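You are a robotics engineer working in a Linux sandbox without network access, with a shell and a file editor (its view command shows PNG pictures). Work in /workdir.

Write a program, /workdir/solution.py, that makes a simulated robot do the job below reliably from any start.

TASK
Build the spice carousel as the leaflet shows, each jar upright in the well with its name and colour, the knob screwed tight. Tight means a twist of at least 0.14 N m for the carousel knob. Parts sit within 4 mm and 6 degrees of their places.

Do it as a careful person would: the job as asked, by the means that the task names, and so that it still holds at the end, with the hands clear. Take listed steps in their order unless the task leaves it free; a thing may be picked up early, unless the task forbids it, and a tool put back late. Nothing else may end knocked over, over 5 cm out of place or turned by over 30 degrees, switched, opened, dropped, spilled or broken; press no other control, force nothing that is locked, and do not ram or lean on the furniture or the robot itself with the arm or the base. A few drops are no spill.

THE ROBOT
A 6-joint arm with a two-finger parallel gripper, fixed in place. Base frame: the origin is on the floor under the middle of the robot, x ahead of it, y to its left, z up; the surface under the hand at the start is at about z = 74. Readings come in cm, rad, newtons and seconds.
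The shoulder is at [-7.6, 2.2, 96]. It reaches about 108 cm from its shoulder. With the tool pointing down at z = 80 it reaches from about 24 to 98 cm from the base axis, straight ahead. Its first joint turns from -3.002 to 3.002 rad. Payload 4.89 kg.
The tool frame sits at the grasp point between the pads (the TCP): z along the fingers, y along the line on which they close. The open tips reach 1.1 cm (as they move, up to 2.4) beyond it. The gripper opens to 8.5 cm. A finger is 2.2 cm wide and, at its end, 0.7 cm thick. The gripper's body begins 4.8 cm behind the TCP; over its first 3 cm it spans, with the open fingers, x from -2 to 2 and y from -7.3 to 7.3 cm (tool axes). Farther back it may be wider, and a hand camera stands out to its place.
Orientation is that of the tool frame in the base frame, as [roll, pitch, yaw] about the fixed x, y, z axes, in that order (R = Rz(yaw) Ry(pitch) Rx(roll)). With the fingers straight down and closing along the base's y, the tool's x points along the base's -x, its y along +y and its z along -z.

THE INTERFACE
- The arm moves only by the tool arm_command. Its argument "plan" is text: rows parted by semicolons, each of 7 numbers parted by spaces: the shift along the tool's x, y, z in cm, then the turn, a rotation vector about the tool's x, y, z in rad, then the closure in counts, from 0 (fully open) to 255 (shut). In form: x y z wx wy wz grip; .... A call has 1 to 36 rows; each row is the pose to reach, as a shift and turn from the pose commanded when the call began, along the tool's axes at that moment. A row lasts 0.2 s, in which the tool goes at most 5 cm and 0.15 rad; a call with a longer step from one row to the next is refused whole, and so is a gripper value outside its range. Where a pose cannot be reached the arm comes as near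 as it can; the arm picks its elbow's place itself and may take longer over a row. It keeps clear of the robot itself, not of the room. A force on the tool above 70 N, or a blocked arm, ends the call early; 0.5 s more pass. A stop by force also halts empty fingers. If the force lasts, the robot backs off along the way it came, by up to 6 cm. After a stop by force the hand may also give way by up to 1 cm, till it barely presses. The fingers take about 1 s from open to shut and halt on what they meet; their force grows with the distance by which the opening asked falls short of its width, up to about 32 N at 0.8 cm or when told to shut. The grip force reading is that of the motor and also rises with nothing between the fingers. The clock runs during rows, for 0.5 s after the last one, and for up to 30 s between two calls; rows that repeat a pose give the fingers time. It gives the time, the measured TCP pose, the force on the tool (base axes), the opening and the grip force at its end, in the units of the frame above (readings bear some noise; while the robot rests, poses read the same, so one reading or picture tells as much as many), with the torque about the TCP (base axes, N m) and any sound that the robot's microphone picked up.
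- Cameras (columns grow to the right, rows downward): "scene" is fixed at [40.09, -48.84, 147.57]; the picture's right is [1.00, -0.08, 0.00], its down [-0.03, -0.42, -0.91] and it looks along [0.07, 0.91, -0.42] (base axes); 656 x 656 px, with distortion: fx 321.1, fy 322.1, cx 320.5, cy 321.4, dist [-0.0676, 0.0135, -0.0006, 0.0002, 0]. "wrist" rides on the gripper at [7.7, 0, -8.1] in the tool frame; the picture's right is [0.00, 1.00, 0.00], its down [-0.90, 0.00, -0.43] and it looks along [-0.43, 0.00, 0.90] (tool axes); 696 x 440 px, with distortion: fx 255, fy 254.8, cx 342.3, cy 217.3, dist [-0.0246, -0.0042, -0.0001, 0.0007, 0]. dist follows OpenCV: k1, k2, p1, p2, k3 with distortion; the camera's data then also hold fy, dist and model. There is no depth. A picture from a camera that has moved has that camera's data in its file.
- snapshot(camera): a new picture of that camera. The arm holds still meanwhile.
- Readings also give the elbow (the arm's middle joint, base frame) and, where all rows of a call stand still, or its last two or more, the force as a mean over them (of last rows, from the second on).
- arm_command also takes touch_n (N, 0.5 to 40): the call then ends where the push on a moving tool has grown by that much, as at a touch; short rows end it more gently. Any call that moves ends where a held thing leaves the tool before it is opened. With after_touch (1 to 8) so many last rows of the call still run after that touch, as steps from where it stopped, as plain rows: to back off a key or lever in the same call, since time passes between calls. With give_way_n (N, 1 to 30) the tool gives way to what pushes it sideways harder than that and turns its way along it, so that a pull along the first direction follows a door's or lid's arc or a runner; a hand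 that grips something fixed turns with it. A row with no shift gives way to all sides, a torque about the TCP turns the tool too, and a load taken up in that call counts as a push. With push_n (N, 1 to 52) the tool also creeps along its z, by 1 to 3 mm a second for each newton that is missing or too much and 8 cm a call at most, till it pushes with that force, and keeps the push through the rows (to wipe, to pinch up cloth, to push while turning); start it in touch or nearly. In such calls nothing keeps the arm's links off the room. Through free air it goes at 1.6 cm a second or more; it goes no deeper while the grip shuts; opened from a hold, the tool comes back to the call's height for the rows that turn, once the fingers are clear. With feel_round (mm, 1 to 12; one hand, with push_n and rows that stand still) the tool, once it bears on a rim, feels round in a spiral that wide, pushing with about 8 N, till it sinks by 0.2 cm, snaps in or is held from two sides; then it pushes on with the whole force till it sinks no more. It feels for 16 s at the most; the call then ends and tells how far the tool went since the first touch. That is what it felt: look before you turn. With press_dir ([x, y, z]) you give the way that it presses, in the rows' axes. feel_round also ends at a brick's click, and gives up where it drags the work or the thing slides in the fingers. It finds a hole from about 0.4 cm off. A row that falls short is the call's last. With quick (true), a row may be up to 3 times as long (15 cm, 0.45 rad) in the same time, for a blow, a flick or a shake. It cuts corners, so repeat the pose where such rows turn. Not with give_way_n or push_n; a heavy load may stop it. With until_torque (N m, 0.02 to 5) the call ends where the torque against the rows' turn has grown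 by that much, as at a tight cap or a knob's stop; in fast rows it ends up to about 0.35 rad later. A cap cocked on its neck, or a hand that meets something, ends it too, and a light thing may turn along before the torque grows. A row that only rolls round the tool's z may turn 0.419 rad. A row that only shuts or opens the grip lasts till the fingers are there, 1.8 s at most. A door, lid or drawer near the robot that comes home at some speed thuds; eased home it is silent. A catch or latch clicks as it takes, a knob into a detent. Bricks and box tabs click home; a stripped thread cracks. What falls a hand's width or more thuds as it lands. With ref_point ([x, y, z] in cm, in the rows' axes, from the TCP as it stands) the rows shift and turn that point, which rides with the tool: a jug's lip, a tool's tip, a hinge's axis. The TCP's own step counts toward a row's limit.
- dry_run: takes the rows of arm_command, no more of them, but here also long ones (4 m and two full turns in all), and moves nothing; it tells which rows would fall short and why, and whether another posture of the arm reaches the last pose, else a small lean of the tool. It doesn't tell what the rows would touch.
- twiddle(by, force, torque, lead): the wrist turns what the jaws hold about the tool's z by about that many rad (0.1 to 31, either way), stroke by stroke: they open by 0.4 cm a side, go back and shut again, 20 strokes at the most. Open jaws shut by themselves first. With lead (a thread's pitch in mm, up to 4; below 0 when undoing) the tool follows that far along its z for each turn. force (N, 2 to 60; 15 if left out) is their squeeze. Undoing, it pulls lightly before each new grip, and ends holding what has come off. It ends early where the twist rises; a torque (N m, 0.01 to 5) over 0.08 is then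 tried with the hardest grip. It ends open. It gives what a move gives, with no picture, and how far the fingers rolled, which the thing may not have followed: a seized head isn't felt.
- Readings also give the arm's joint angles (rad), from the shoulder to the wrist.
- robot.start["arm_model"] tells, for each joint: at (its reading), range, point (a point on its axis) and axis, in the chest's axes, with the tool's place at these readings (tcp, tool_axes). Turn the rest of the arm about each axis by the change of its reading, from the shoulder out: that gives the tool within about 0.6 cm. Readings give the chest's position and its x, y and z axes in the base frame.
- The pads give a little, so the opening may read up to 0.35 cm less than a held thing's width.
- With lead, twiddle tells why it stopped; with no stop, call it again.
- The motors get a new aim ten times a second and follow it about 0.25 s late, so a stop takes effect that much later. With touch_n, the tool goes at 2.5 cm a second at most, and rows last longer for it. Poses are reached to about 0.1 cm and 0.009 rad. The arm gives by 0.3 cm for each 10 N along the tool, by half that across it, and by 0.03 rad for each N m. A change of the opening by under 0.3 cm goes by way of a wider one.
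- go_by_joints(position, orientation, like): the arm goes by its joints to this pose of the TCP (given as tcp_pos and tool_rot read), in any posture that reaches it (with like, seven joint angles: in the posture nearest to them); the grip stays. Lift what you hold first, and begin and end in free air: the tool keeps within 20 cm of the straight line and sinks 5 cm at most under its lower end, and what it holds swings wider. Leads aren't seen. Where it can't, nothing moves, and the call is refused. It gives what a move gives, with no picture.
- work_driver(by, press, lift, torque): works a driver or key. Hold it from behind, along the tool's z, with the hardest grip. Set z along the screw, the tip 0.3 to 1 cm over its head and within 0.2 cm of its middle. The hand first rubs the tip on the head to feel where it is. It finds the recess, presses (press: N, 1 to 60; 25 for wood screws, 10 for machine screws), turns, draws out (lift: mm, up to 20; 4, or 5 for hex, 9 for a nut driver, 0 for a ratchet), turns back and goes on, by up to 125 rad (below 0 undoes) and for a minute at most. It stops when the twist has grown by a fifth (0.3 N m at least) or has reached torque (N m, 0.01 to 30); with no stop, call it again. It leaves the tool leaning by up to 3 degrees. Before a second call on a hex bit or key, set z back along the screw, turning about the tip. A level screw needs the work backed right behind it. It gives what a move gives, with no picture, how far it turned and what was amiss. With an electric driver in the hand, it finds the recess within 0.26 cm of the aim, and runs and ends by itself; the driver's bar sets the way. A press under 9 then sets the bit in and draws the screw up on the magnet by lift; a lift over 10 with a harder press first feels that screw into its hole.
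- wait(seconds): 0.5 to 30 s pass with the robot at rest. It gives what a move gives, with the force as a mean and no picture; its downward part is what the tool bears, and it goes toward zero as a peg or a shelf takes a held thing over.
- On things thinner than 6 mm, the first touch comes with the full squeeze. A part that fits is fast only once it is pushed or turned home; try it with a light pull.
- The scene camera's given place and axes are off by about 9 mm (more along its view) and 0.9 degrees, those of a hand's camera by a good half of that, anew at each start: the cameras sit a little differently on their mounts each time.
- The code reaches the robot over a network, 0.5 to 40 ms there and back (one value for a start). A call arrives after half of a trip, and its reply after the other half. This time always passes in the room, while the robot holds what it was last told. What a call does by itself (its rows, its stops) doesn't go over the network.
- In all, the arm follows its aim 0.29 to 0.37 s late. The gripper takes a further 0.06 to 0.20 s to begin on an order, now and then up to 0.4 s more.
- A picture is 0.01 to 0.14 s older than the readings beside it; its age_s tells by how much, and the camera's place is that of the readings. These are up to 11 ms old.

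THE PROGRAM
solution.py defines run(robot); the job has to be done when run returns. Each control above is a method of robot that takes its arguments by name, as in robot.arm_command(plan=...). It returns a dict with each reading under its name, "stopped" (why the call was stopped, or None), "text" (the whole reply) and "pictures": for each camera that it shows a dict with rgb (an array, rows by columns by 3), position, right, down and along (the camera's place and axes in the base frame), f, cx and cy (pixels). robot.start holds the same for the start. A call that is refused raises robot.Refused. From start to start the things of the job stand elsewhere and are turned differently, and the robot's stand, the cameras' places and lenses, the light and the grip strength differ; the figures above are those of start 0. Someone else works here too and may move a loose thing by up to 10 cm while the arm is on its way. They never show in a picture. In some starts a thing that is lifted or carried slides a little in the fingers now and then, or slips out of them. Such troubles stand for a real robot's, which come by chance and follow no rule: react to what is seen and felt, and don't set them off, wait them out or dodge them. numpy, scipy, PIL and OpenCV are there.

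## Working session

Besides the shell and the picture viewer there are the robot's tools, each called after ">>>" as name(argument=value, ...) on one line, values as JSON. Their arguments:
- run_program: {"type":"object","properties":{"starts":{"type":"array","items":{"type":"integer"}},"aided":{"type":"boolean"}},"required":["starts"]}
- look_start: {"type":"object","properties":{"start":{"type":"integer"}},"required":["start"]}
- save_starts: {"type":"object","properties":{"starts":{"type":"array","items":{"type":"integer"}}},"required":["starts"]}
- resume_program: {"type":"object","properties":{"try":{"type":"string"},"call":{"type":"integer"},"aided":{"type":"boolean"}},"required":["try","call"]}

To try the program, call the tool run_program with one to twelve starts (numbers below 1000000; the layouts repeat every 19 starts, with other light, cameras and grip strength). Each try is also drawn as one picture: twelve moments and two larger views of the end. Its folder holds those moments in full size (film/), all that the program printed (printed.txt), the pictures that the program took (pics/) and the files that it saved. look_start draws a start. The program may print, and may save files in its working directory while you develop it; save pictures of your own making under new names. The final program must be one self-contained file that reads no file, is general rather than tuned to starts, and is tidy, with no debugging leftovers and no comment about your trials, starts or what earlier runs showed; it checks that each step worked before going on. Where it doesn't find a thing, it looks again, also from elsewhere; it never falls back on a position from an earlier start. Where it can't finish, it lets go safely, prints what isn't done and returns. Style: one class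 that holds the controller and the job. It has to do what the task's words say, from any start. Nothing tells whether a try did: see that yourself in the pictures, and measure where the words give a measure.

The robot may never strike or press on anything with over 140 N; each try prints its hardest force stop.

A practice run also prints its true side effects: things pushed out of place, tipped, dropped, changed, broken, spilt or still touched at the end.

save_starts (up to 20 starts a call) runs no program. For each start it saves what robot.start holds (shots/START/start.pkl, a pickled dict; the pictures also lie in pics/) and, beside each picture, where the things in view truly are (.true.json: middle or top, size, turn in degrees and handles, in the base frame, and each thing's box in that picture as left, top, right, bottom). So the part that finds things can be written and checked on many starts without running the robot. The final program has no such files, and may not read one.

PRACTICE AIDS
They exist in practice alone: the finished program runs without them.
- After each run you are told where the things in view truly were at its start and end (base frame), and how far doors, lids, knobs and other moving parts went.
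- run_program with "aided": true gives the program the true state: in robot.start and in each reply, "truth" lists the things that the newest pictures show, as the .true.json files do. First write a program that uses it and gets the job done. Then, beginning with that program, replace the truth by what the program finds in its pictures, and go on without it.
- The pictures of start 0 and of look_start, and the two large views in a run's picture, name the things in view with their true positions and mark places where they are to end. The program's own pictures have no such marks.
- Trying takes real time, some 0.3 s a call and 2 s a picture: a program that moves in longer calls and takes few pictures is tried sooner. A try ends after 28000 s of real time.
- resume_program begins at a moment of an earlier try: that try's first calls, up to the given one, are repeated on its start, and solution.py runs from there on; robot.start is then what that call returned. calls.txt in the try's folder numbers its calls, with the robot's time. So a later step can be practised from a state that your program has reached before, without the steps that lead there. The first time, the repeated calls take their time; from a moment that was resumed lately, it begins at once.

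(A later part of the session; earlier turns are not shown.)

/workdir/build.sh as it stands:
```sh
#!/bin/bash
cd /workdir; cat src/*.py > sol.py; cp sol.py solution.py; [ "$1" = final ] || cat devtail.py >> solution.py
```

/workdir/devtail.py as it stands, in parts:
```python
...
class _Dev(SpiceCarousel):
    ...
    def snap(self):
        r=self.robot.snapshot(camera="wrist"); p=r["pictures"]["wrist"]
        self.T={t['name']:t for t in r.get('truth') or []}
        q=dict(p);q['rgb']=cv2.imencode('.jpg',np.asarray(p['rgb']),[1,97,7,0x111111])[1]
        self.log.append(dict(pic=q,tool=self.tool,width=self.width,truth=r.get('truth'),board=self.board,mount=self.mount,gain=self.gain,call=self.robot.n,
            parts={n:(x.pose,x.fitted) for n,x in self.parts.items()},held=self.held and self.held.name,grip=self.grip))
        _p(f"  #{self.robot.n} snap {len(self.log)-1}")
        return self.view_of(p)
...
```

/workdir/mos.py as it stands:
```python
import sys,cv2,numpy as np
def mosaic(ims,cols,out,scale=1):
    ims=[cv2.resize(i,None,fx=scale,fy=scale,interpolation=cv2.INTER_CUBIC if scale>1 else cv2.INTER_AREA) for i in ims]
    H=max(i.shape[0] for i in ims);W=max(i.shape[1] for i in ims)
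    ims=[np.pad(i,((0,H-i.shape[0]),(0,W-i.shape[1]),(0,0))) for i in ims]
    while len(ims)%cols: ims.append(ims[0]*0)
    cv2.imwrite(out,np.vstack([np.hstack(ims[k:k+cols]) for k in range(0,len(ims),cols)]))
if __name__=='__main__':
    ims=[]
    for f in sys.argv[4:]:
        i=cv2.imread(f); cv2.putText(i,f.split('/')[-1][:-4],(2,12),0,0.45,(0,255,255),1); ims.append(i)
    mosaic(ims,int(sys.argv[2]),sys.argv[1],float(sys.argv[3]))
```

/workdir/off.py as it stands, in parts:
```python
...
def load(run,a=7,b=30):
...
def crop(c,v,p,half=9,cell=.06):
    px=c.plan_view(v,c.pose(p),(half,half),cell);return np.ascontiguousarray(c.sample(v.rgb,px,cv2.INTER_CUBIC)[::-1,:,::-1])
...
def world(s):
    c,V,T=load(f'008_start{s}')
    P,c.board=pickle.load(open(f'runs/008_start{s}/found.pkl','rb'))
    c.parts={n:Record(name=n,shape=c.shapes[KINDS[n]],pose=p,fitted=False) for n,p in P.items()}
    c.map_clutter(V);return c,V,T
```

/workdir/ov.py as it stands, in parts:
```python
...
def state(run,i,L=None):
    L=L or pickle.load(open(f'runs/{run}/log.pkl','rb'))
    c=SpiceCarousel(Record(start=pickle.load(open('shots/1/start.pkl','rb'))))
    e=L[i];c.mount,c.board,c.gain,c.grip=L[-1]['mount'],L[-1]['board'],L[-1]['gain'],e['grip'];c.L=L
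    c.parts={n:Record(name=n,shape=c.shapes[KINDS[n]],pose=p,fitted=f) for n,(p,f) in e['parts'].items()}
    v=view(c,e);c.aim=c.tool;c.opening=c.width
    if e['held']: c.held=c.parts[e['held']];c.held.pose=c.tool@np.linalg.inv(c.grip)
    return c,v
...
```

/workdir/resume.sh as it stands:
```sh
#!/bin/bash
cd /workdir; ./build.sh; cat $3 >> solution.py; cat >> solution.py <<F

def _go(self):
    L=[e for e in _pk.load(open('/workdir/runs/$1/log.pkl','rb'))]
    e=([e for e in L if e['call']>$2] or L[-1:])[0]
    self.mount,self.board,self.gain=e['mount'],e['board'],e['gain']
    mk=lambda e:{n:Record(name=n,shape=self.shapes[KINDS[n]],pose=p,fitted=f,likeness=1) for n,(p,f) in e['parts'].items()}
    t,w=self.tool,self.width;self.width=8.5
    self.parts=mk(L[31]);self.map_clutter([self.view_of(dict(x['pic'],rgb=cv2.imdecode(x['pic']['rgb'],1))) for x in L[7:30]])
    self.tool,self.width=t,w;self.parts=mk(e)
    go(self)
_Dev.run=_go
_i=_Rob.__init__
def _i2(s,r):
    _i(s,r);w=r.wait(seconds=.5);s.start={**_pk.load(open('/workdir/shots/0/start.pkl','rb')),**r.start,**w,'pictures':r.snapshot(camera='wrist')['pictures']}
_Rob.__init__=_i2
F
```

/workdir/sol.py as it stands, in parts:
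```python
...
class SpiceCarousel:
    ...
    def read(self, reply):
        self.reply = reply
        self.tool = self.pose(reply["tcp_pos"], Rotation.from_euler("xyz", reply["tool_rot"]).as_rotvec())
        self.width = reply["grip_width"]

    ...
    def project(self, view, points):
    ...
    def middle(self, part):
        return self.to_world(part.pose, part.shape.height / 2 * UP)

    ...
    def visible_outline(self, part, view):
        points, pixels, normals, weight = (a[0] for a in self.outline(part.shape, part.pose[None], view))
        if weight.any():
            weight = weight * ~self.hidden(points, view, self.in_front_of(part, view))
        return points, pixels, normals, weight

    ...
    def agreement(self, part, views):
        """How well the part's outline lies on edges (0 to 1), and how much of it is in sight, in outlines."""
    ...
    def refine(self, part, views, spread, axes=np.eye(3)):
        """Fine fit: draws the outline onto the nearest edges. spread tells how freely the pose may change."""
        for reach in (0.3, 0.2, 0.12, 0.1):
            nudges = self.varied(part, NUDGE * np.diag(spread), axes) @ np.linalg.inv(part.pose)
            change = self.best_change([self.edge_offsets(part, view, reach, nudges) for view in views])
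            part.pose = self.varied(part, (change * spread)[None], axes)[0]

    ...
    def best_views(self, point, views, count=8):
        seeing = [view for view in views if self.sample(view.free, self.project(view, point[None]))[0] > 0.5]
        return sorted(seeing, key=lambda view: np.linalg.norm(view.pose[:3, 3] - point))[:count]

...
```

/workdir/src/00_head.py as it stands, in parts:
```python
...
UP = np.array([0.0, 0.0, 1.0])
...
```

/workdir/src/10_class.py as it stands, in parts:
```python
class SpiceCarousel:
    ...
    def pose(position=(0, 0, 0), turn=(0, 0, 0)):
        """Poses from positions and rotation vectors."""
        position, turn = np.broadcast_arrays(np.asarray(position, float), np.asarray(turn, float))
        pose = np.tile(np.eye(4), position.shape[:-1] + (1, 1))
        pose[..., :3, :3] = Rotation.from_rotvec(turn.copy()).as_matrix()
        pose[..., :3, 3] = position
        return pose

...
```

```bash
cd /workdir && cat src/60_plan.py src/70_hand.py src/99_run.py x.py
```

```text
    # ------------------------------------------------------------------ planning

    def grip_on(self, shape, lean, hold):
        """The tool's pose in the frame of a part that it holds across the axis."""
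        height, inset = hold
        toward_low_corner = 0.4 * np.sin(2 * lean) * (shape.height < 5)
        pad = np.array([toward_low_corner, 0, self.tip_reach(shape.width) - inset])
        return self.pointing_down(height * UP, 0.0, lean) @ self.pose(-pad)

    def rise(self, shape, pose):
        """How far a part has to go up from this pose to be in free air."""
        foot = self.parts["foot"]
        lowest = self.to_local(foot.pose, self.to_world(pose, shape.skin))[:, 2].min()
        away = np.linalg.norm(self.to_local(foot.pose, pose[:3, 3])[:2])
        return foot.shape.height + 1.2 - lowest if away < 1 else 8.5 - min(lowest, 0)

    def above(self, tools, height):
        """Tool poses drawn up by this height, at first along the pads' faces."""
        across = tools[..., :3, 1]
        return self.shifted(tools, height * UP - min(height, 3.5) * across[..., 2:] * across)

    def rate(self, part, pose, grip):
        """The tool poses all round the axis of the part at this pose, and how awkward each is."""
        rolls = np.radians(np.arange(0, 360, 10 if pose[2, 2] > 0.99 else 3))
        tools = pose @ self.pose(turn=rolls[:, None] * UP) @ grip
        rise = self.rise(part.shape, pose)
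        joints, spare = self.joints(tools)
        tilt = np.arccos(np.clip(-tools[:, 2, 2], -1, 1))
        costs = 2 * tilt ** 2 + 4 * tools[:, 2, 1] ** 2 + 0.5 * np.exp(-np.maximum(spare, 0))
        costs += 0.03 * abs(joints[:, 5] - self.joints(self.aim)[0][5])
        usable = (tilt < 1.15) & self.reachable(tools) & self.reachable(self.above(tools, rise))
        for share, weight in ((0, 1.0), (0.35, 0.3), (1, 0.3)):
            if usable.any():
                bulk = self.bulk(self.above(tools[usable], share * rise), part.shape.width + LEAST_PLAY)
                gaps = self.gaps(bulk, self.others(part))
                costs[usable] += weight * np.exp(-2 * np.maximum(gaps, 0)).sum(1)
                usable[usable] = gaps.min(1) > 0.12
        return tools, np.where(usable, costs, np.inf)

    def plan(self, part, goals, leans=LEANS):
        """The least awkward way to take the part and put it at one of the goals, given as (cost, pose)."""
        best = Record(part=part, cost=np.inf)
        for (penalty, *hold), lean in itertools.product(part.shape.holds, leans):
            if penalty > best.cost:
                break
            grip = self.grip_on(part.shape, lean, hold)
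            tools, taking = self.rate(part, part.pose, grip)
            for cost, goal in goals:
                if penalty + cost + taking.min() < best.cost:
                    putting = self.rate(part, goal, grip)[1]
                    total = penalty + cost + taking + (putting if part.shape.kind == "tier" else putting.min())
                    if total.min() < best.cost:
                        best = Record(part=part, cost=total.min(), tool=tools[total.argmin()], goal=goal, final=False)
        return best

    def place_of(self, name):
        """Where the part belongs."""
        for tier, jars in WELLS.items():
            if name in jars:
                return self.parts[tier].pose @ self.pose(self.well_place(jars.index(name)))
        return self.shifted(self.board, self.parts["foot"].pose[:3, 3] + STACK[name] * UP - self.board[:3, 3])

    def free_spots(self, part):
        """Roomy places within easy reach where the part can stand on the board, as (cost, pose)."""
        margin = part.shape.radius + 3
        x, y = np.meshgrid(*(np.arange(margin - half, half - margin, 1.0) for half in BOARD_HALF))
        points = self.to_world(self.board, np.c_[x.ravel(), y.ravel(), np.zeros(x.size)])
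        room = np.minimum(self.distance_to(self.parts.values(), points + UP),
                          np.linalg.norm(points - self.parts["foot"].pose[:3, 3], axis=1) - 11) - part.shape.radius
        reach = np.linalg.norm((points - self.base)[:, :2], axis=1)
        costs = np.where(room > 2, 3 / (2 + abs(room)), np.inf) + 0.04 * np.maximum(abs(reach - 65) - 15, 0)
        costs += 0.005 * np.linalg.norm(points - self.middle(part), axis=1)
        spots = []
        while len(spots) < 8 and np.isfinite(costs.min()):
            point = points[costs.argmin()]
            spots.append((costs.min(), self.shifted(self.board, point - self.board[:3, 3])))
            costs[np.linalg.norm(points - point, axis=1) < 7] = np.inf
        return spots

    def plan_stopover(self, part):
        """A plan to stand the part on a free spot or, failing that, to lay it where it can be stood up from."""
        spots = self.free_spots(part)
        plan = self.plan(part, spots)
        if plan.cost < 6 or part.pose[2, 2] > 0.8:
            return plan
        beds = []
        grips = [self.grip_on(part.shape, lean, part.shape.holds[-1][1:]) for lean in (-0.85, 0.85)]
        lying = self.pose(part.shape.radius * UP, (0, np.pi / 2, 0)) @ self.pose(-part.shape.height / 2 * UP)
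        for (cost, spot), yaw in itertools.product(spots[:4], np.arange(0, 2 * np.pi, np.pi / 4)):
            bed = spot @ self.pose(turn=yaw * UP) @ lying
            beds.append((3 + cost + min(self.rate(part, bed, grip)[1].min() for grip in grips), bed))
        return min(plan, self.plan(part, sorted(beds, key=lambda bed: bed[0])[:10]), key=lambda plan: plan.cost)

    def plan_move(self, part):
        """A plan to bring the part to its place, or to a stopover if that makes it much easier."""
        goal, leans = [(0, self.place_of(part.name))], [0.0] if part.name == "knob" else LEANS
        direct = self.plan(part, goal, leans)
        direct.final = True
        if direct.cost < 3:
            return direct
        stopover = self.plan_stopover(part)
        here, part.pose = part.pose, goal[0][1]
        unavoidable = self.plan(part, goal, leans).cost
        part.pose = here
        return stopover if stopover.cost + unavoidable + 0.5 < direct.cost else direct

    def gets_shut_off(self, part):
        """Whether the upper tier, once it is on and full, would be in the way of taking the part."""
        upper = Record(solids=[(self.shapes["tier"].radius, 0, 7.6)], height=7.6, size=self.shapes["tier"].size)
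        parts, self.parts = self.parts, {name: self.parts[name] for name in self.fitted}
        now = self.plan(part, [(0, part.pose)]).cost
        self.parts["bamboo tier"] = Record(shape=upper, pose=self.place_of("bamboo tier"))
        later = self.plan(part, [(0, part.pose)]).cost
        self.parts = parts
        return later > now + 2

    def next_plan(self, step):
        """What to move next for this step: first what would be in the way or shut off, then the step's parts."""
        loose = [part for part in self.parts.values() if part.name not in self.fitted]
        small = [part for part in loose if part.shape.kind != "tier"]
        first = []
        if step == ["walnut tier"]:
            rod = self.parts["foot"].pose[:2, 3]
            first = [part for part in loose if part.name not in step and np.linalg.norm(
                self.to_world(part.pose, part.shape.skin)[:, :2] - rod, axis=1).min() < self.shapes["tier"].radius + 0.4]
        if step == ["spacer"]:
            first = [part for part in small if part.name not in step and self.gets_shut_off(part)]
        due = sorted((part for part in loose if part.name in step),
                     key=lambda part: -np.linalg.norm(self.place_of(part.name)[:3, 3] - self.base))
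        wanted = first or due
        neighbours = sorted((part for part in small if not any(part is other for other in wanted)),
                            key=lambda part: self.distance_to(wanted, self.middle(part)))
        for plan in itertools.chain(map(self.plan_stopover if first else self.plan_move, wanted),
                                    map(self.plan_stopover, neighbours[:2])):
            if np.isfinite(plan.cost):
                return plan
        raise self.Trouble(f"there is no way to take the {wanted[0].name}")

    # ------------------------------------------------------------------ keeping track

    def survey(self):
        self.find_board()
        views = self.look_over_board()
        middle = self.to_world(self.board, np.array([-20.0, 0, 0]))
        views += self.look([(middle, 36, self.bearing(middle) + yaw, slant)
                            for yaw, slant in ((2.6, 0), (1.3, 0.45), (0, -0.4), (-1.3, 0.45), (-2.6, 0))])
        self.calibrate(views)
        self.measure_board(views)
        self.find(views)
        self.map_clutter(views)
        self.refine_mount(views + self.look_round(middle, 22))
        self.find_missing()

    def look_round(self, point, distance):
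        return self.look([(point, distance, self.bearing(point) + yaw, slant)
                          for yaw, slant in ((-1.2, 0.45), (-0.6, 0.0), (0, 0.45), (1.2, 0.45), (0.6, -0.3))])

    def find_missing(self, near=None):
        """Looks for the parts that are not known, first round a point and then all over."""
        if self.missing() and near is not None:
            self.find(self.look_round(near, 34))
        for twist in (0.6, -0.6):
            if self.missing():
                self.find(self.look_over_board(twist))
        if self.missing():
            raise self.Trouble("cannot find " + ", ".join(self.missing()))

    def follow(self, part, views):
        """Fits a part anew close to where it was. Returns whether it is there."""
        standing = abs(part.pose[2, 2]) > 0.9999 and not part.fitted
        tilt = 0 if standing or part.name == "foot" else 0.03
        spread = np.array([0.15, 0.15, 0.01 if standing else 0.05, tilt, tilt, 0.05 * (part.shape.kind == "tier")])
        before = part.pose
        for boldness in (0, 1, 3):
            part.pose = before
            if boldness:
                self.search(part, views, boldness * spread)
            self.refine(part, views, spread)
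            if self.agreement(part, views)[0] > 0.5:
                return True
        part.pose = before
        return False

    def check_surroundings(self, view):
        """Forgets the loose parts nearby that the picture should show and does not."""
        for part in list(self.parts.values()):
            if part is not self.held and not part.fitted and np.linalg.norm(self.middle(part) - view.pose[:3, 3]) < 32:
                agreement, amount = self.agreement(part, [view])
                if amount > 0.35 and agreement < 0.25 and not self.follow(part, [view]):
                    self.lose(part, f"the {part.name} is not where it was")

    def lose(self, part, why):
        self.parts.pop(part.name, None)
        self.last_seen = self.middle(part) * (1, 1, 0) + (TABLE_Z + 4) * UP
        raise self.Trouble(why)

    # ------------------------------------------------------------------ handling

    def take(self, part, plan):
        """Comes down on the part, looking at it on the way, grips it and lifts it."""
        rise = self.rise(part.shape, part.pose)
        grip = np.linalg.inv(part.pose) @ plan.tool
        crowding = {play: np.exp(-3 * self.gaps(self.bulk(plan.tool[None], part.shape.width + play), self.others(part))).sum()
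                    for play in (LEAST_PLAY, 1.3, 2.0)}
        self.opening = part.shape.width + min(crowding, key=lambda play: crowding[play] - 0.2 * play)
        self.travel(self.shifted(plan.tool, rise * UP))
        views = []
        for height in (rise, 3.0):
            self.require(self.line(self.shifted(part.pose @ grip, height * UP), 1.0, touch_n=6))
            views.append(self.snap())
            if not (self.follow(part, views[-1:]) and self.follow(part, views)):
                self.lose(part, f"the {part.name} is not where it was")
            self.check_surroundings(views[-1])
        self.require(self.line(part.pose @ grip, 0.4, touch_n=4))
        self.set_opening(0.0)
        part.pose = self.shifted(part.pose, -self.to_local(self.tool, self.middle(part))[1] * self.tool[:3, 1])
        self.held, self.grip = part, np.linalg.inv(part.pose) @ self.tool
        if abs(self.width + 0.1 - part.shape.width) > 0.45:
            raise self.Trouble(f"the fingers did not close on the {part.name}")
        self.require(self.line(self.shifted(self.aim, 1.5 * UP), 0.4))
        self.require(self.line(self.shifted(self.aim, (rise - 1.5) * UP), 1.5))

    def gauge_held(self, view):
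        """Checks how the part sits between the pads, and takes note if it has slid or swung."""
        part = self.held
        part.pose = expected = self.tool @ np.linalg.inv(self.grip)
        middle, axes = self.middle(part), self.tool[:3, :3]
        fits = []
        for boldness in (0, 1, 2, 4):
            part.pose = expected
            if boldness:
                self.search(part, [view], boldness * np.array([0.2, 0.02, 0.2, 0.003, 0.06, 0.01]), axes)
            self.refine(part, [view], (0.1, 0.05, 0.1, 0.005, 0.03, 0.02), axes)
            fits.append((self.agreement(part, [view])[0] - 0.02 * boldness, part.pose))
            if fits[-1][0] > 0.7:
                break
        agreement, part.pose = max(fits, key=lambda fit: fit[0])
        if agreement < 0.35:
            raise self.Trouble(f"the {part.name} is not seen in the hand")
        shift, ray = self.middle(part) - middle, self.unit(middle - view.pose[:3, 3])
        swing = np.linalg.norm(self.step(expected, part.pose)[1][:3 if part.shape.kind == "tier" else 2])
        if np.linalg.norm(shift - 0.6 * (shift @ ray) * ray) < 0.13 and swing < 0.12 / part.shape.size:
            part.pose = expected
        self.grip = np.linalg.inv(part.pose) @ self.tool

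    def put(self, goal_of):
        """Carries the held part to its goal, sets it down and lets go."""
        part = self.held
        self.gauge_held(self.snap())
        tools, costs = self.rate(part, goal_of(), self.grip)
        roll = self.pose(turn=ROLLS[0 if part.shape.kind == "tier" else costs.argmin()] * UP)
        rise = self.rise(part.shape, goal_of())
        self.travel(self.shifted(goal_of() @ roll @ self.grip, rise * UP))
        height = rise - 0.7 if part.name in STACK else 1.8
        self.require(self.line(self.shifted(goal_of() @ roll @ self.grip, height * UP), 1.0, touch_n=6))
        view = self.snap()
        self.gauge_held(view)
        self.follow_carousel([view])
        tool = goal_of() @ roll @ self.grip
        self.require(self.line(self.shifted(tool, height * UP), 0.1))
        if part.name == "knob":
            self.line(tool, 0.1, touch_n=3)
            self.snap()
            return
        self.lower(tool[2, 3])
        self.snap()
        self.let_go(rise)

    def lower(self, seat):
        """Straight down until the held part bears with the tool at this height, feeling its way if it catches."""
        for _ in range(4):
            way = self.aim[2, 3] - seat
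            if way < 0.5 or not self.line(self.shifted(self.aim, (0.3 - way) * UP), min(way / 8, 0.5), touch_n=7):
                self.line(self.shifted(self.aim, (seat - 0.3 - self.aim[2, 3]) * UP), 0.06, touch_n=3)
            if self.tool[2, 3] - seat > 0.3:
                self.command([self.aim] * 3, push_n=9, feel_round=4, press_dir=(-self.aim[2, :3]).tolist())
                self.aim = self.tool.copy()
            if self.tool[2, 3] - seat <= 0.3:
                return
        raise self.Trouble(f"the {self.held.name} does not go down")

    def let_go(self, rise):
        part = self.held
        part.pose = self.tool @ np.linalg.inv(self.grip)
        self.set_opening(part.shape.width + LEAST_PLAY)
        self.held = None
        self.require(self.line(self.shifted(self.aim, 3 * UP), 0.8))
        self.require(self.line(self.shifted(self.aim, (rise - 3) * UP), 2.0))

    def follow_carousel(self, views):
        for name, jars in WELLS.items():
            if self.parts[name].fitted and not all(self.parts[jar].fitted for jar in jars):
                self.follow(self.parts[name], views)
                for jar in jars:
                    if self.parts[jar].fitted:
                        self.parts[jar].pose = self.place_of(jar)

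    def fit(self, name):
        for _ in range(3):
            part = self.parts[name]
            plan = self.plan(part, [(0, self.place_of(name))])
            if plan.cost < 4.5:
                break
            plan = self.plan_stopover(part)
            self.take(part, plan)
            self.put(lambda: plan.goal)
        self.take(part, plan)
        self.put(lambda: self.place_of(name))
        if name != "knob":
            view = self.snap()
            self.follow_carousel([view])
            part.fitted = True
            self.follow(part, [view])

    def run(self):
        self.survey()
        self.parts["foot"].fitted = True
        for name in ["bearing", "walnut tier", *WELLS["walnut tier"], "spacer", "bamboo tier", *WELLS["bamboo tier"], "knob"]:
            self.fit(name)
        for _ in range(3):
            self.read(self.robot.twiddle(by=20, lead=1.25, torque=0.2))
            print(self.reply["text"])


def run(robot):
    SpiceCarousel(robot).run()
def go(c):
    global LEANS
    p=c.parts['knob'];plan=c.plan_stopover(p);p.name='knob ';c.take(p,plan);c.put(lambda:plan.goal);p.name='knob';p.pose=plan.goal
    LEANS=np.zeros(1)
    p=c.parts['knob'];plan=c.plan(p,[(0,c.place_of('knob'))]);c.take(p,plan)
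    tools,costs=c.rate(p,c.place_of('knob'),c.grip)
    j=c.joints(tools)[0][:,5];_p(c.limits,j,costs)
    tool=tools[np.argmin(np.where(np.isfinite(costs),j,9))]
    c.travel(c.shifted(tool,2.6*UP));c.line(c.shifted(tool,1.9*UP),.3);c.snap()
    c.line(tool,.06,touch_n=3);c.snap()
    c.command([c.aim]*3,push_n=8,feel_round=3);c.aim=c.tool.copy();c.snap();_p(c.reply['text'])
    for k in range(5):
        c.command([c.aim@c.pose(turn=a*UP) for a in np.arange(1,6)*.2],push_n=6,until_torque=.1);c.aim=c.tool.copy();_p(c.reply['moment'],c.reply['joint angles'])
    c.snap()
    c.line(c.shifted(c.aim,.3*UP),.05,touch_n=3)
    for k in range(4):
        c.read(c.robot.twiddle(by=20,lead=2,torque=.2));_p(c.reply['moment']);c.snap();_p(c.T.get('carousel knob'))
        if c.reply['stopped']:break
```

```bash
cd /workdir && cat off.py ov.py t10.py t13.py; ls runs
```

```text
from sol import *
import sol,pickle,time,os,sys
from mos import mosaic
np.set_printoptions(precision=2,suppress=True,linewidth=170)
def load(run,a=7,b=30):
    L=pickle.load(open(f'runs/{run}/log.pkl','rb'))
    c=SpiceCarousel(Record(start=pickle.load(open('shots/1/start.pkl','rb'))))
    f=f'runs/{run}/mount.npy'
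    if os.path.exists(f): c.mount=np.load(f)
    if 'mount' in L[-1]: c.mount=L[-1]['mount']
    V=[view(c,e) for e in L[a:b]];T={}
    for e in L[max(a-7,0):b]:
        for t in e['truth'] or []: T[t['name']]=t
    c.board=L[-1]['board']
    if np.allclose(c.mount,np.eye(4)): c.calibrate(V);np.save(f,c.mount)
    c.L=L;c.measure_board(V)
    return c,V,T
def view(c,e):
    p=dict(e['pic'])
    if np.ndim(p['rgb'])<3: p['rgb']=cv2.imdecode(p['rgb'],1)
    c.tool,c.width=e['tool'],e['width'];return c.view_of(p)
def crop(c,v,p,half=9,cell=.06):
    px=c.plan_view(v,c.pose(p),(half,half),cell);return np.ascontiguousarray(c.sample(v.rgb,px,cv2.INTER_CUBIC)[::-1,:,::-1])
S=(1,2,4,5,6,7,10,11,12,13,16,17)
def world(s):
    c,V,T=load(f'008_start{s}')
    P,c.board=pickle.load(open(f'runs/008_start{s}/found.pkl','rb'))
    c.parts={n:Record(name=n,shape=c.shapes[KINDS[n]],pose=p,fitted=False) for n,p in P.items()}
    c.map_clutter(V);return c,V,T
# usage: ov.py run i j k ... : overlays the believed parts (state at the NEXT snap if i has suffix n) on snaps
from off import *
def state(run,i,L=None):
    L=L or pickle.load(open(f'runs/{run}/log.pkl','rb'))
    c=SpiceCarousel(Record(start=pickle.load(open('shots/1/start.pkl','rb'))))
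    e=L[i];c.mount,c.board,c.gain,c.grip=L[-1]['mount'],L[-1]['board'],L[-1]['gain'],e['grip'];c.L=L
    c.parts={n:Record(name=n,shape=c.shapes[KINDS[n]],pose=p,fitted=f) for n,(p,f) in e['parts'].items()}
    v=view(c,e);c.aim=c.tool;c.opening=c.width
    if e['held']: c.held=c.parts[e['held']];c.held.pose=c.tool@np.linalg.inv(c.grip)
    return c,v
def draw(c,v,parts=None):
    im=np.ascontiguousarray(v.rgb[...,::-1])
    for p in parts or c.parts.values():
        pt,px,n,w=(a[0] for a in c.outline(p.shape,p.pose[None],v));w=w*~c.hidden(pt,v,c.in_front_of(p,v))
        for q in px[w>.3]: cv2.circle(im,tuple((q*16).astype(int).tolist()),10,(0,255,0) if p is c.held else (255,0,255),-1,cv2.LINE_AA,4)
    return im
if __name__=='__main__':
    L=pickle.load(open(f'runs/{sys.argv[1]}/log.pkl','rb'))
    mosaic([cv2.putText(draw(*state(sys.argv[1],int(i),L)),i,(3,15),0,.5,(0,0,255),2) for i in sys.argv[2:]],2,'/tmp/m.png')
from off import *
def desc(c,p,pl):
    g=np.linalg.inv(p.pose)@pl.tool
    return f"{p.name[:4]} {pl.cost:.1f} l{np.degrees(np.arccos(np.clip(-g[2,2],-1,1))):.0f}"+(f" s{np.degrees(np.arcsin(pl.tool[2,1])):.0f}" if abs(pl.tool[2,1])>.1 else '')+('' if pl.final else 'U' if pl.goal[2,2]>.9 else 'L')
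for s in map(int,sys.argv[1:]):
    t0=time.time();c,V,T=world(s);o=[];t1=time.time()
    if c.parts['bearing'].pose[2,2]<0:c.parts['bearing'].pose=c.upended(c.parts['bearing'])
    try:
      for step in STEPS:
        n=0
        while not set(step)<=set(c.fitted):
            pl=c.next_plan(step);n+=1
            if pl.cost>1.5 or not pl.final:o.append(desc(c,pl.part,pl))
            pl.part.pose=pl.goal
            if pl.final:c.fitted.append(pl.part.name)
            if n>len(step)+6: raise c.Trouble('loop')
    except c.Trouble as e:o.append(str(e))
    print(s,f'{time.time()-t1:.0f}s',' | '.join(o))
from off import *
for s in map(int,sys.argv[1:]):
    c,V,T=world(s)
    print({n:c.to_local(c.board,c.middle(p))[:2] for n,p in c.parts.items()},c.to_local(c.board,c.base));c.parts={n:p for n,p in c.parts.items() if n=='foot' or abs(p.pose[2,2])<.97}
    for n,p in c.parts.items():
        if abs(p.pose[2,2])>.97: continue
        R=[]
        for (k,hold),lean in itertools.product(enumerate(p.shape.holds),LEANS):
            tools=p.pose@c.pose(turn=np.radians(np.arange(0,360,2))[:,None]*UP)@c.grip_on(p.shape,lean,hold[1:])
            tools=tools[(tools[:,2,2]<-.4)&c.reachable(tools)]
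            if not len(tools):continue
            B=c.bulk(tools,p.shape.width+.8)
            G={}
            for nm,b in zip('FHNA',B):
                g=c.gaps([b],[]);G[nm+'gnd']=g[:,0];G[nm+'clu']=g[:,1]
                g=c.gaps([b],c.others(p))
                if g.shape[1]>2:G[nm+'prt']=g[:,2:].min(1)
            for i,t in enumerate(tools):
                o=sorted((round(float(v[i]),2),k) for k,v in G.items())[:3]
                R.append((min(o[0][0],.3)+.1*t[2,2]*-1,hold,round(np.degrees(lean)),'tilt',round(np.degrees(np.arccos(min(1,-t[2,2])))),'side',round(np.degrees(np.arcsin(t[2,1]))),bool(c.reachable(c.shifted(t,9*UP))),o))
        R.sort(reverse=True);print(s,n,round(np.linalg.norm((c.middle(p)-c.base)[:2])),*R[:6],sep='\n')
002_start1
003_start0
004_start1
006_start1
007_start11
007_start16
007_start4
007_start6
008_start1
008_start10
008_start11
008_start12
008_start13
008_start16
008_start17
008_start2
008_start4
008_start5
008_start6
008_start7
009_start0
010_start0
011_start0
012_start0
013_start0
014_start0
015_start0
016_start0
```

```bash
cd /workdir && time python t13.py 4 2>&1 | tail -12; cat > /tmp/a.py <<'E'
E
cat > t14.py <<'E'
from off import *
c,V,T=world(4)
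p=c.parts['cloves']
vs=c.best_views(c.middle(p),V,4)
mosaic([crop(c,v,c.middle(p),14,.08) for v in vs],4,'/tmp/m.png')
print(c.middle(p),p.pose[:3,2],c.base,T.get('cloves jar'))
E
python t14.py
```

```text
{'foot': array([-5.1 , 14.22]), 'walnut tier': array([-23.54,  -9.49]), 'bamboo tier': array([-23.55,   9.93]), 'cumin': array([27.32,  0.08]), 'garlic': array([ 14.31, -15.22]), 'turmeric': array([ 31.79, -15.01]), 'rosemary': array([7.23, 5.58]), 'paprika': array([14.32, 11.49]), 'sage': array([-1.41, -4.82]), 'thyme': array([25.33, 12.29]), 'juniper': array([ 8.  , 13.19]), 'mint': array([14.1 , 18.91]), 'sumac': array([24.61, 19.19]), 'pepper': array([ -8.4 , -17.07]), 'spacer': array([  0.9 , -16.66]), 'knob': array([21.41,  5.29]), 'bearing': array([ 7.62, -3.63]), 'cloves': array([31.83, 17.34])} [-31.85 -65.06  20.72]
4
cloves
104
(np.float64(0.036903135161756556), (1.5, 6.2, 0.5), -88, 'tilt', 30, 'side', 30, False, [(-0.05, 'Fgnd'), (2.23, 'Hgnd'), (3.34, 'Aclu')])
(np.float64(0.036903135161756515), (1.5, 6.2, 0.5), 88, 'tilt', 30, 'side', -30, False, [(-0.05, 'Fgnd'), (2.23, 'Hgnd'), (3.34, 'Aclu')])
(np.float64(0.02732364525032678), (1.5, 6.2, 0.5), -80, 'tilt', 29, 'side', 28, True, [(-0.06, 'Fgnd'), (2.24, 'Hgnd'), (6.04, 'Aclu')])
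(np.float64(0.027323645250326753), (1.5, 6.2, 0.5), 80, 'tilt', 29, 'side', -28, True, [(-0.06, 'Fgnd'), (2.24, 'Hgnd'), (6.04, 'Aclu')])
(np.float64(-0.01413895227029191), (1.5, 6.2, 0.5), 72, 'tilt', 31, 'side', -26, False, [(-0.1, 'Fgnd'), (2.18, 'Hgnd'), (6.22, 'Fclu')])
(np.float64(-0.014138952270291952), (1.5, 6.2, 0.5), -72, 'tilt', 31, 'side', 26, False, [(-0.1, 'Fgnd'), (2.18, 'Hgnd'), (6.22, 'Fclu')])
[109.3   13.23  77.17] [-0.48  0.88  0.  ] [ 6.   -0.01 96.02] {'name': 'cloves jar', 'centre': [109.2, 13.2, 77.3], 'size': [4.0, 4.0, 7.2], 'yaw': -152.0, 'tilt': 90, 'foot_top_z': [75.0, 79.6]}
real	0m5.013s
user	0m4.891s
sys	0m0.356s
```

View /tmp/m.png

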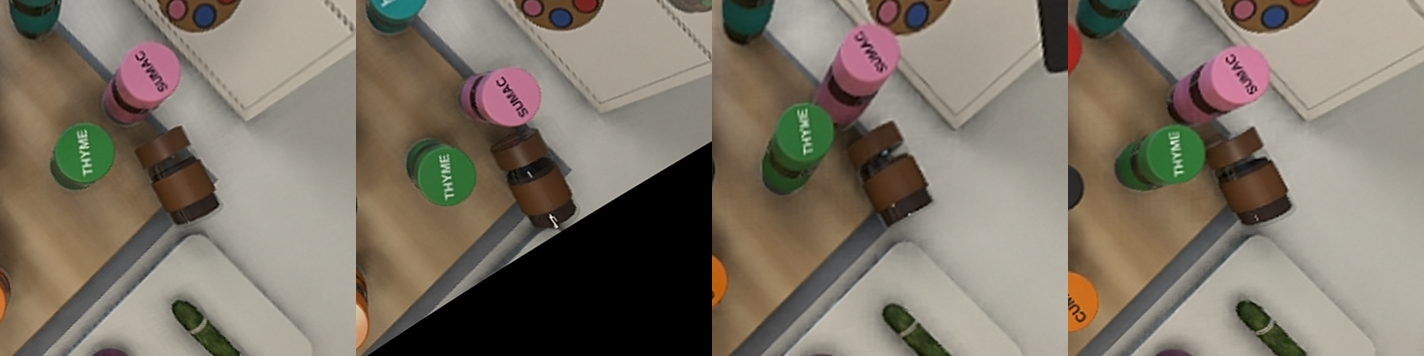

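```bash
cd /workdir && cut -c1-330 runs/016_start0/trace.txt | tail -62
```

```text
    follow True knob a0.90 m1.07 at [68.59 42.18 78.61] tilt 0.0 err [ 0.09 -0.02  0.01] T0
  #26 arm_ 8 {'touch_n': 4} t 726.8 [68.62, 42.24, 82.2] F [0.1, 0.7, 0.1] w 5.32  off [ 0.03  0.06 -0.04] 0.3
  #27 arm_ 5  t 729.1 [68.61, 42.2, 82.2] F [-0.6, 0.0, -0.2] w 3.37  off [ 0.01  0.   -0.03] 0.2
  #28 arm_ 4  t 730.6 [68.59, 42.11, 83.8] F [-0.8, 1.1, 0.2] w 3.37  off [-0.01 -0.09  0.08] 0.1
  #29 arm_ 5  t 732.3 [68.64, 42.2, 90.68] F [1.0, -0.1, 0.1] w 3.37  off [ 0.04  0.03 -0.05] 0.1
[[-2.97  2.97]
 [-1.66  1.95]
 [ 0.03  2.86]
 [-1.15  4.76]
 [-2.97  2.97]
 [-3.05  3.05]] [-1.62 -1.8  -1.97 -2.15 -2.32 -2.5  -2.67 -2.84 -3.02  3.09  2.92  2.74  2.57  2.39  2.22  2.04  1.87  1.69  1.52  1.34  1.17  0.99  0.82  0.64  0.47  0.3   0.12 -0.05 -0.23 -0.4  -0.58 -0.75 -0.93
 -1.1  -1.28 -1.45] [0.26 0.27 0.24 0.19 0.18 0.22 0.27 0.29  inf  inf 0.32 0.35 0.39 0.39 0.36 0.3  0.28 0.31 0.35 0.36 0.33 0.28 0.25 0.28 0.33 0.34 0.31 0.25 0.22 0.25 0.29 0.3  0.27 0.21 0.19 0.21]
  #30 arm_ 22  t 737.6 [41.03, 57.17, 103.3] F [-0.4, 0.4, -0.5] w 3.37  off [-0.02  0.15 -0.07] 0.1
  #31 arm_ 3  t 738.9 [41.06, 57.16, 102.61] F [0.8, -0.1, -1.1] w 3.37  off [ 0.01  0.14 -0.06] 0.1
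  #32 snap 7
  #33 arm_ 32 {'touch_n': 3} t 742.8 [41.07, 57.02, 101.68] F [1.1, -1.4, -0.9] w 3.37 stopped in row 16: TOUCH off [ 0.02 -0.    0.91] 0.0
  #34 snap 8
  #35 arm_ 3 {'push_n': 8, 'feel_round': 3} t 760.1 [41.05, 56.98, 101.67] F [2.9, 1.3, 6.7] w 3.37 
     TEXT ['the tool went since the first touch: [-0.02, -0.03, 0.0]'] off [-0.02 -0.04 -0.01] 1.9
  #36 snap 9
time_s: 760.1
tcp_pos: [41.05, 56.98, 101.67]
tool_rot: [3.138, -0.009, 0.489]
contact_force: [2.9, 1.3, 6.7]
mean force: [1.17, 0.33, 7.43]
moment: [0.14, 0.12, -0.01]
grip_width: 3.37
gripper_force: 31.9
joint angles: [0.82, 0.419, 0.0, 1.384, 1.81, 1.576, -2.81]
elbow: [17.46, 13.13, 134.68]
joints allow a turn about the tool's z of: [5.76, -0.175]
the tool went since the first touch: [-0.02, -0.03, 0.0]
chest position: [0.01, 0.0, 96.0]
chest axes: [[1.0, 0.0, 0.0], [0.0, 1.0, 0.0001], [0.0, -0.0001, 1.0]]
  #37 arm_ 5 {'push_n': 6, 'until_torque': 0.1} t 761.9 [41.05, 56.93, 101.66] F [5.4, 2.7, 5.8] w 3.37  off [ 0.   -0.05 -0.01] 1.1
[-0.09, 0.13, 0.03] [0.82, 0.421, 0.0, 1.381, 1.801, 1.58, -1.827]
  #38 arm_ 5 {'push_n': 6, 'until_torque': 0.1} t 763.6 [41.01, 56.92, 101.64] F [3.4, 0.0, 6.8] w 3.37  off [-0.04 -0.01 -0.02] 0.4
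[-0.02, 0.34, 0.04] [0.82, 0.422, 0.0, 1.375, 1.794, 1.576, -0.824]
  #39 arm_ 5 {'push_n': 6, 'until_torque': 0.1} t 765.3 [40.96, 56.94, 101.62] F [2.6, 1.9, 5.5] w 3.37  off [-0.05  0.02 -0.02] 0.3
[0.24, 0.22, 0.04] [0.819, 0.419, 0.0, 1.382, 1.801, 1.573, 0.175]
  #40 arm_ 5 {'push_n': 6, 'until_torque': 0.1} t 767.0 [40.94, 56.99, 101.6] F [2.2, 1.7, 5.1] w 3.37  off [-0.02  0.05 -0.02] 0.3
[0.2, 0.07, 0.03] [0.822, 0.421, 0.0, 1.382, 1.805, 1.578, 1.176]
  #41 arm_ 5 {'push_n': 6, 'until_torque': 0.1} t 768.7 [41.0, 57.02, 101.58] F [3.5, 3.7, 4.8] w 3.37  off [ 0.06  0.03 -0.02] 0.3
[0.01, 0.37, -0.01] [0.82, 0.422, 0.0, 1.377, 1.798, 1.576, 2.178]
  #42 snap 10
  #43 arm_ 7 {'touch_n': 3} t 770.8 [41.0, 57.0, 101.58] F [2.0, 4.4, -0.1] w 3.37 stopped in row 7: TOUCH off [ 0.   -0.02 -0.3 ] 0.1
  #44 twid 1 {'by': 20, 'lead': 2, 'torque': 0.2} t 839.2 [41.01, 56.92, 101.41] F [0.9, -0.3, 0.0] w 4.91 
     TEXT ['fingers rolled: 16.232', 'strokes: 6']
[0.01, 0.0, 0.03]
  #45 snap 11
{'name': 'carousel knob', 'centre': [41.0, 56.9, 97.7], 'size': [3.4, 3.4, 6.6], 'yaw': 158.0, 'tilt': 0, 'foot_top_z': [94.4, 101.0]}
  #46 twid 1 {'by': 20, 'lead': 2, 'torque': 0.2} t 908.3 [40.98, 56.94, 101.33] F [-0.5, 0.0, 0.3] w 5.05 
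     TEXT ['fingers rolled: 15.708', 'strokes: 6']
[0.01, 0.0, 0.0]
  #47 snap 12
{'name': 'carousel knob', 'centre': [41.0, 56.9, 97.3], 'size': [3.4, 3.4, 6.6], 'yaw': -24.0, 'tilt': 0, 'foot_top_z': [94.0, 100.6]}
  #48 twid 1 {'by': 20, 'lead': 2, 'torque': 0.2} t 932.1 [40.99, 56.93, 101.36] F [0.2, 0.0, -0.2] w 5.05 the twist at the wrist rose to the torque asked for
     TEXT ['fingers rolled: 0.489', 'strokes: 2']
[0.03, -0.01, 0.01]
  #49 snap 13
{'name': 'carousel knob', 'centre': [41.0, 56.9, 97.3], 'size': [3.4, 3.4, 6.6], 'yaw': -58.0, 'tilt': 0, 'foot_top_z': [94.0, 100.6]}
END real 484 cpu 7
```

```bash
cd /workdir && grep -n -A24 "TAKE pepper" runs/014_start0/trace.txt | cut -c1-200
```

```text
162:TAKE pepper cost 0.3 lean 8 tilt 8 goal [45.88 54.15 78.88] [-0.   -0.03  1.  ]
163-  #135 arm_ 8  t 224.0 [63.24, 36.62, 89.88] F [-0.2, 0.0, 0.2] w 5.87  off [ 0.06 -0.01  0.13] 0.1
164-  #136 arm_ 1 {'touch_n': 6} t 224.9 [63.18, 36.65, 89.8] F [-0.1, 0.4, -0.3] w 5.87  off [-0.    0.02  0.05] 0.1
165-  #137 snap 53
166-    follow True pepper a0.81 m0.50 at [63.24 36.58 78.93] tilt 0.0 err [ 0.04 -0.02  0.03] T0
167-    follow True pepper a0.80 m0.50 at [63.24 36.58 78.93] tilt 0.0 err [ 0.04 -0.02  0.03] T0
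168-  #138 arm_ 6 {'touch_n': 6} t 227.8 [63.16, 36.6, 84.22] F [-1.4, -1.0, -0.7] w 5.87  off [-0.03 -0.01 -0.07] 0.1
169-  #139 snap 54
170-    follow True pepper a0.83 m0.51 at [63.23 36.6  78.93] tilt 0.0 err [0.03 0.   0.03] T0
171-    follow True pepper a0.82 m1.01 at [63.23 36.59 78.93] tilt 0.0 err [ 0.03 -0.01  0.03] T0
172-  #140 arm_ 8 {'touch_n': 4} t 230.2 [63.12, 36.57, 81.29] F [-0.2, 0.2, 0.0] w 5.87  off [-0.06 -0.05 -0.01] 0.1
173-  #141 arm_ 5  t 232.5 [63.12, 36.57, 81.3] F [0.0, 0.0, 0.8] w 4.01  off [-0.04 -0.04  0.  ] 0.2
174-  #142 arm_ 4  t 234.0 [63.13, 36.56, 82.84] F [-0.4, -0.9, -0.5] w 4.01  off [-0.02 -0.04  0.04] 0.0
175-  #143 arm_ 5  t 235.7 [63.15, 36.5, 89.74] F [-0.3, -0.7, -0.2] w 4.01  off [ 0.01 -0.08 -0.03] 0.0
176-  #144 snap 55
177-    gauge pepper a0.74 m0.37 at [63.32 36.47 87.39] tilt 0.1 err [ 0.12 -0.03 -0.01] T0 d [-0.  0.  0.] [ 0. -0.  0.]
178-  #145 arm_ 11  t 238.7 [45.84, 53.87, 93.3] F [0.6, -0.2, -0.6] w 4.01  off [ 0.06 -0.09 -0.05] 0.4
179-  #146 arm_ 7 {'touch_n': 6} t 242.1 [45.78, 54.03, 86.6] F [0.5, 0.2, -1.3] w 4.01  off [ 0.    0.07 -0.05] 0.3
180-  #147 snap 56
181-    gauge pepper a0.75 m0.37 at [45.99 54.16 84.29] tilt 1.7 err [0.09 0.06 0.09] T2 d [-0.  0.  0.] [ 0. -0.  0.]
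182-    follow True walnut tier a0.86 m0.37 at [41.04 57.04 80.75] tilt 1.5 yaw -0.8 err [0.04 0.04 0.15] T2
183-  #148 arm_ 2  t 243.2 [45.84, 54.04, 86.81] F [-0.2, 0.9, -1.0] w 4.01  off [-0.02  0.04  0.09] 0.2
184-  #149 arm_ 7 {'touch_n': 7} t 245.3 [45.87, 54.06, 85.29] F [-0.2, -0.5, -1.1] w 4.01  off [0.01 0.05 0.07] 0.1
185-  #150 arm_ 11 {'touch_n': 3} t 248.5 [45.91, 54.07, 84.81] F [-0.4, 0.0, 0.4] w 4.01 stopped in row 11: TOUCH off [0.05 0.04 0.19] 0.2
186-  #151 snap 57
```

```bash
cd /workdir && python - <<'E'
import re
s=open('off.py').read().replace(",fitted=False",""); open('off.py','w').write(s)
s=open('ov.py').read().replace("pose=p,fitted=f) for n,(p,f) in e['parts'].items()}","pose=p) for n,(p,f) in e['parts'].items()};c.fitted=[n for n,(p,f) in e['parts'].items() if f]"); open('ov.py','w').write(s)
s=open('devtail.py').read().replace("(x.pose,x.fitted)","(x.pose,n in self.fitted)"); open('devtail.py','w').write(s)
s=open('resume.sh').read().replace("pose=p,fitted=f,","pose=p,").replace("self.parts=mk(e)\n","self.parts=mk(e);self.fitted=[n for n,(p,f) in e['parts'].items() if f]\n"); open('resume.sh','w').write(s)
E
cat > t14.py <<'E'
from ov import *
L=pickle.load(open('runs/016_start0/log.pkl','rb'));ims=[]
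for i in (0,5,6,7,11,13):
    c,v=state('016_start0',i,L);p=c.parts['knob']
    t=[t for t in L[i]['truth'] if 'knob' in t['name']][0]
    p.pose=c.pose(np.array(t['centre'])-3.3*UP);c.held=p
    a0=c.agreement(p,[v]);m0=c.middle(p)
    c.refine(p,[v],(.1,.1,.001,0,0,0));P=p.pose
    px=c.project(v,c.middle(p)[None])[0];k=5;h=48
    x0,y0=int(px[0])-h,int(px[1])-h
    im=cv2.resize(np.ascontiguousarray(v.rgb[y0:y0+2*h,x0:x0+2*h,::-1]),None,fx=k,fy=k,interpolation=cv2.INTER_CUBIC)
    im=np.clip((im/255.)**.6*255,0,255).astype(np.uint8)
    pt,q,n,w=c.visible_outline(p,v)
    for u in q[w>.3]: cv2.circle(im,tuple(((u-(x0,y0)+.5)*k).astype(int).tolist()),1,(0,255,0),-1)
    c.refine(p,[v],(.1,.1,.1,.03,.03,0));print(i,a0,c.agreement(p,[v]),c.middle(p)-m0)
    ims.append(im)
mosaic(ims,3,'/tmp/m.png')
E
python t14.py
```

```text
Traceback (most recent call last):
  File "/workdir/t14.py", line 5, in <module>
    t=[t for t in L[i]['truth'] if 'knob' in t['name']][0]
      ~~~~~~~~~~~~~~~~~~~~~~~~~~~~~~~~~~~~~~~~~~~~~~~~~^^^
IndexError: list index out of range
```

View /tmp/m.png

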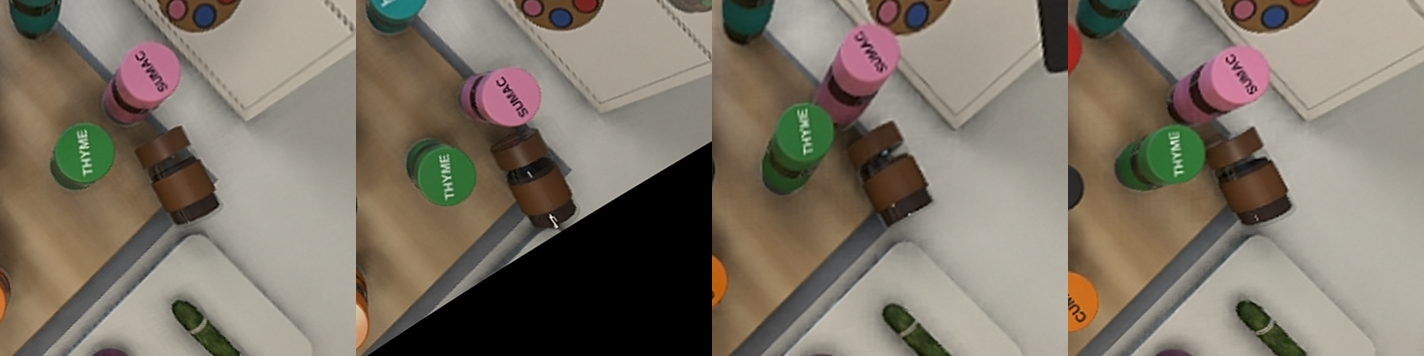

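```bash
cd /workdir && sed -i "s/for i in (0,5,6,7,11,13):/for i in (2,5,6,7,11,13):/" t14.py && python t14.py
```

```text
Traceback (most recent call last):
  File "/workdir/t14.py", line 4, in <module>
    c,v=state('016_start0',i,L);p=c.parts['knob']
        ~~~~~^^^^^^^^^^^^^^^^^^
  File "/workdir/ov.py", line 9, in state
    if e['held']: c.held=c.parts[e['held']];c.held.pose=c.tool@np.linalg.inv(c.grip)
                         ~~~~~~~^^^^^^^^^^^
KeyError: 'knob '
```

View /tmp/m.png

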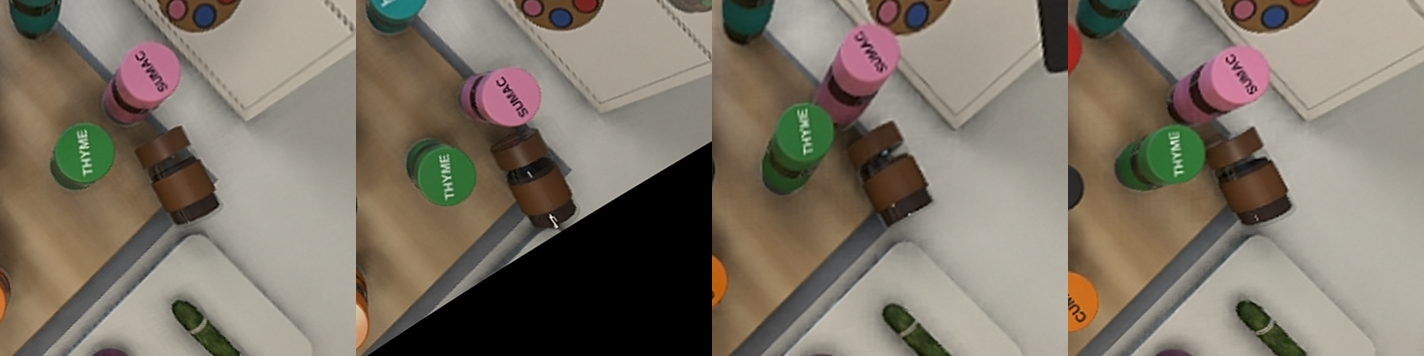

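```bash
cd /workdir && sed -i "s/c.parts\[e\['held'\]\]/c.parts[e['held'].strip()]/" ov.py && python t14.py
```

```text
Traceback (most recent call last):
  File "/workdir/t14.py", line 5, in <module>
    t=[t for t in L[i]['truth'] if 'knob' in t['name']][0]
      ~~~~~~~~~~~~~~~~~~~~~~~~~~~~~~~~~~~~~~~~~~~~~~~~~^^^
IndexError: list index out of range
```

```bash
cd /workdir && python - <<'E'
s=open('t14.py').read().replace("for i in (2,5,6,7,11,13):","I=[i for i,e in enumerate(L) if any('knob' in t['name'] for t in e['truth'])];print(I)\nfor i in I[:4]+I[-2:]:");open('t14.py','w').write(s)
E
python t14.py
```

```text
[3, 4, 5, 6, 7, 8, 9, 10, 11, 12, 13]
3 (np.float64(0.7467210700461577), np.float64(0.4142425310545563)) (np.float64(0.7901951536887958), np.float64(0.3971269902647462)) [ 0.14 -0.12  0.21]
4 (np.float64(0.7547450271945986), np.float64(0.4155188105912829)) (np.float64(0.7774006820545255), np.float64(0.39917092686850614)) [ 0.18 -0.18  0.25]
5 (np.float64(0.9377452789874005), np.float64(0.5241398104980269)) (np.float64(0.9227104476628939), np.float64(0.5243441185711005)) [ 0.11 -0.05  0.07]
6 (np.float64(0.8777597425224847), np.float64(0.5453709688277947)) (np.float64(0.8795127849099407), np.float64(0.5463080294330732)) [ 0.12 -0.04  0.08]
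12 (np.float64(0.8095881253130276), np.float64(0.5715093845058513)) (np.float64(0.8031809237332026), np.float64(0.5642283025089941)) [0.07 0.11 0.13]
13 (np.float64(0.7930204510091193), np.float64(0.5594400185779982)) (np.float64(0.8163529380077315), np.float64(0.5604409287073214)) [ 0.02 -0.07  0.17]
```

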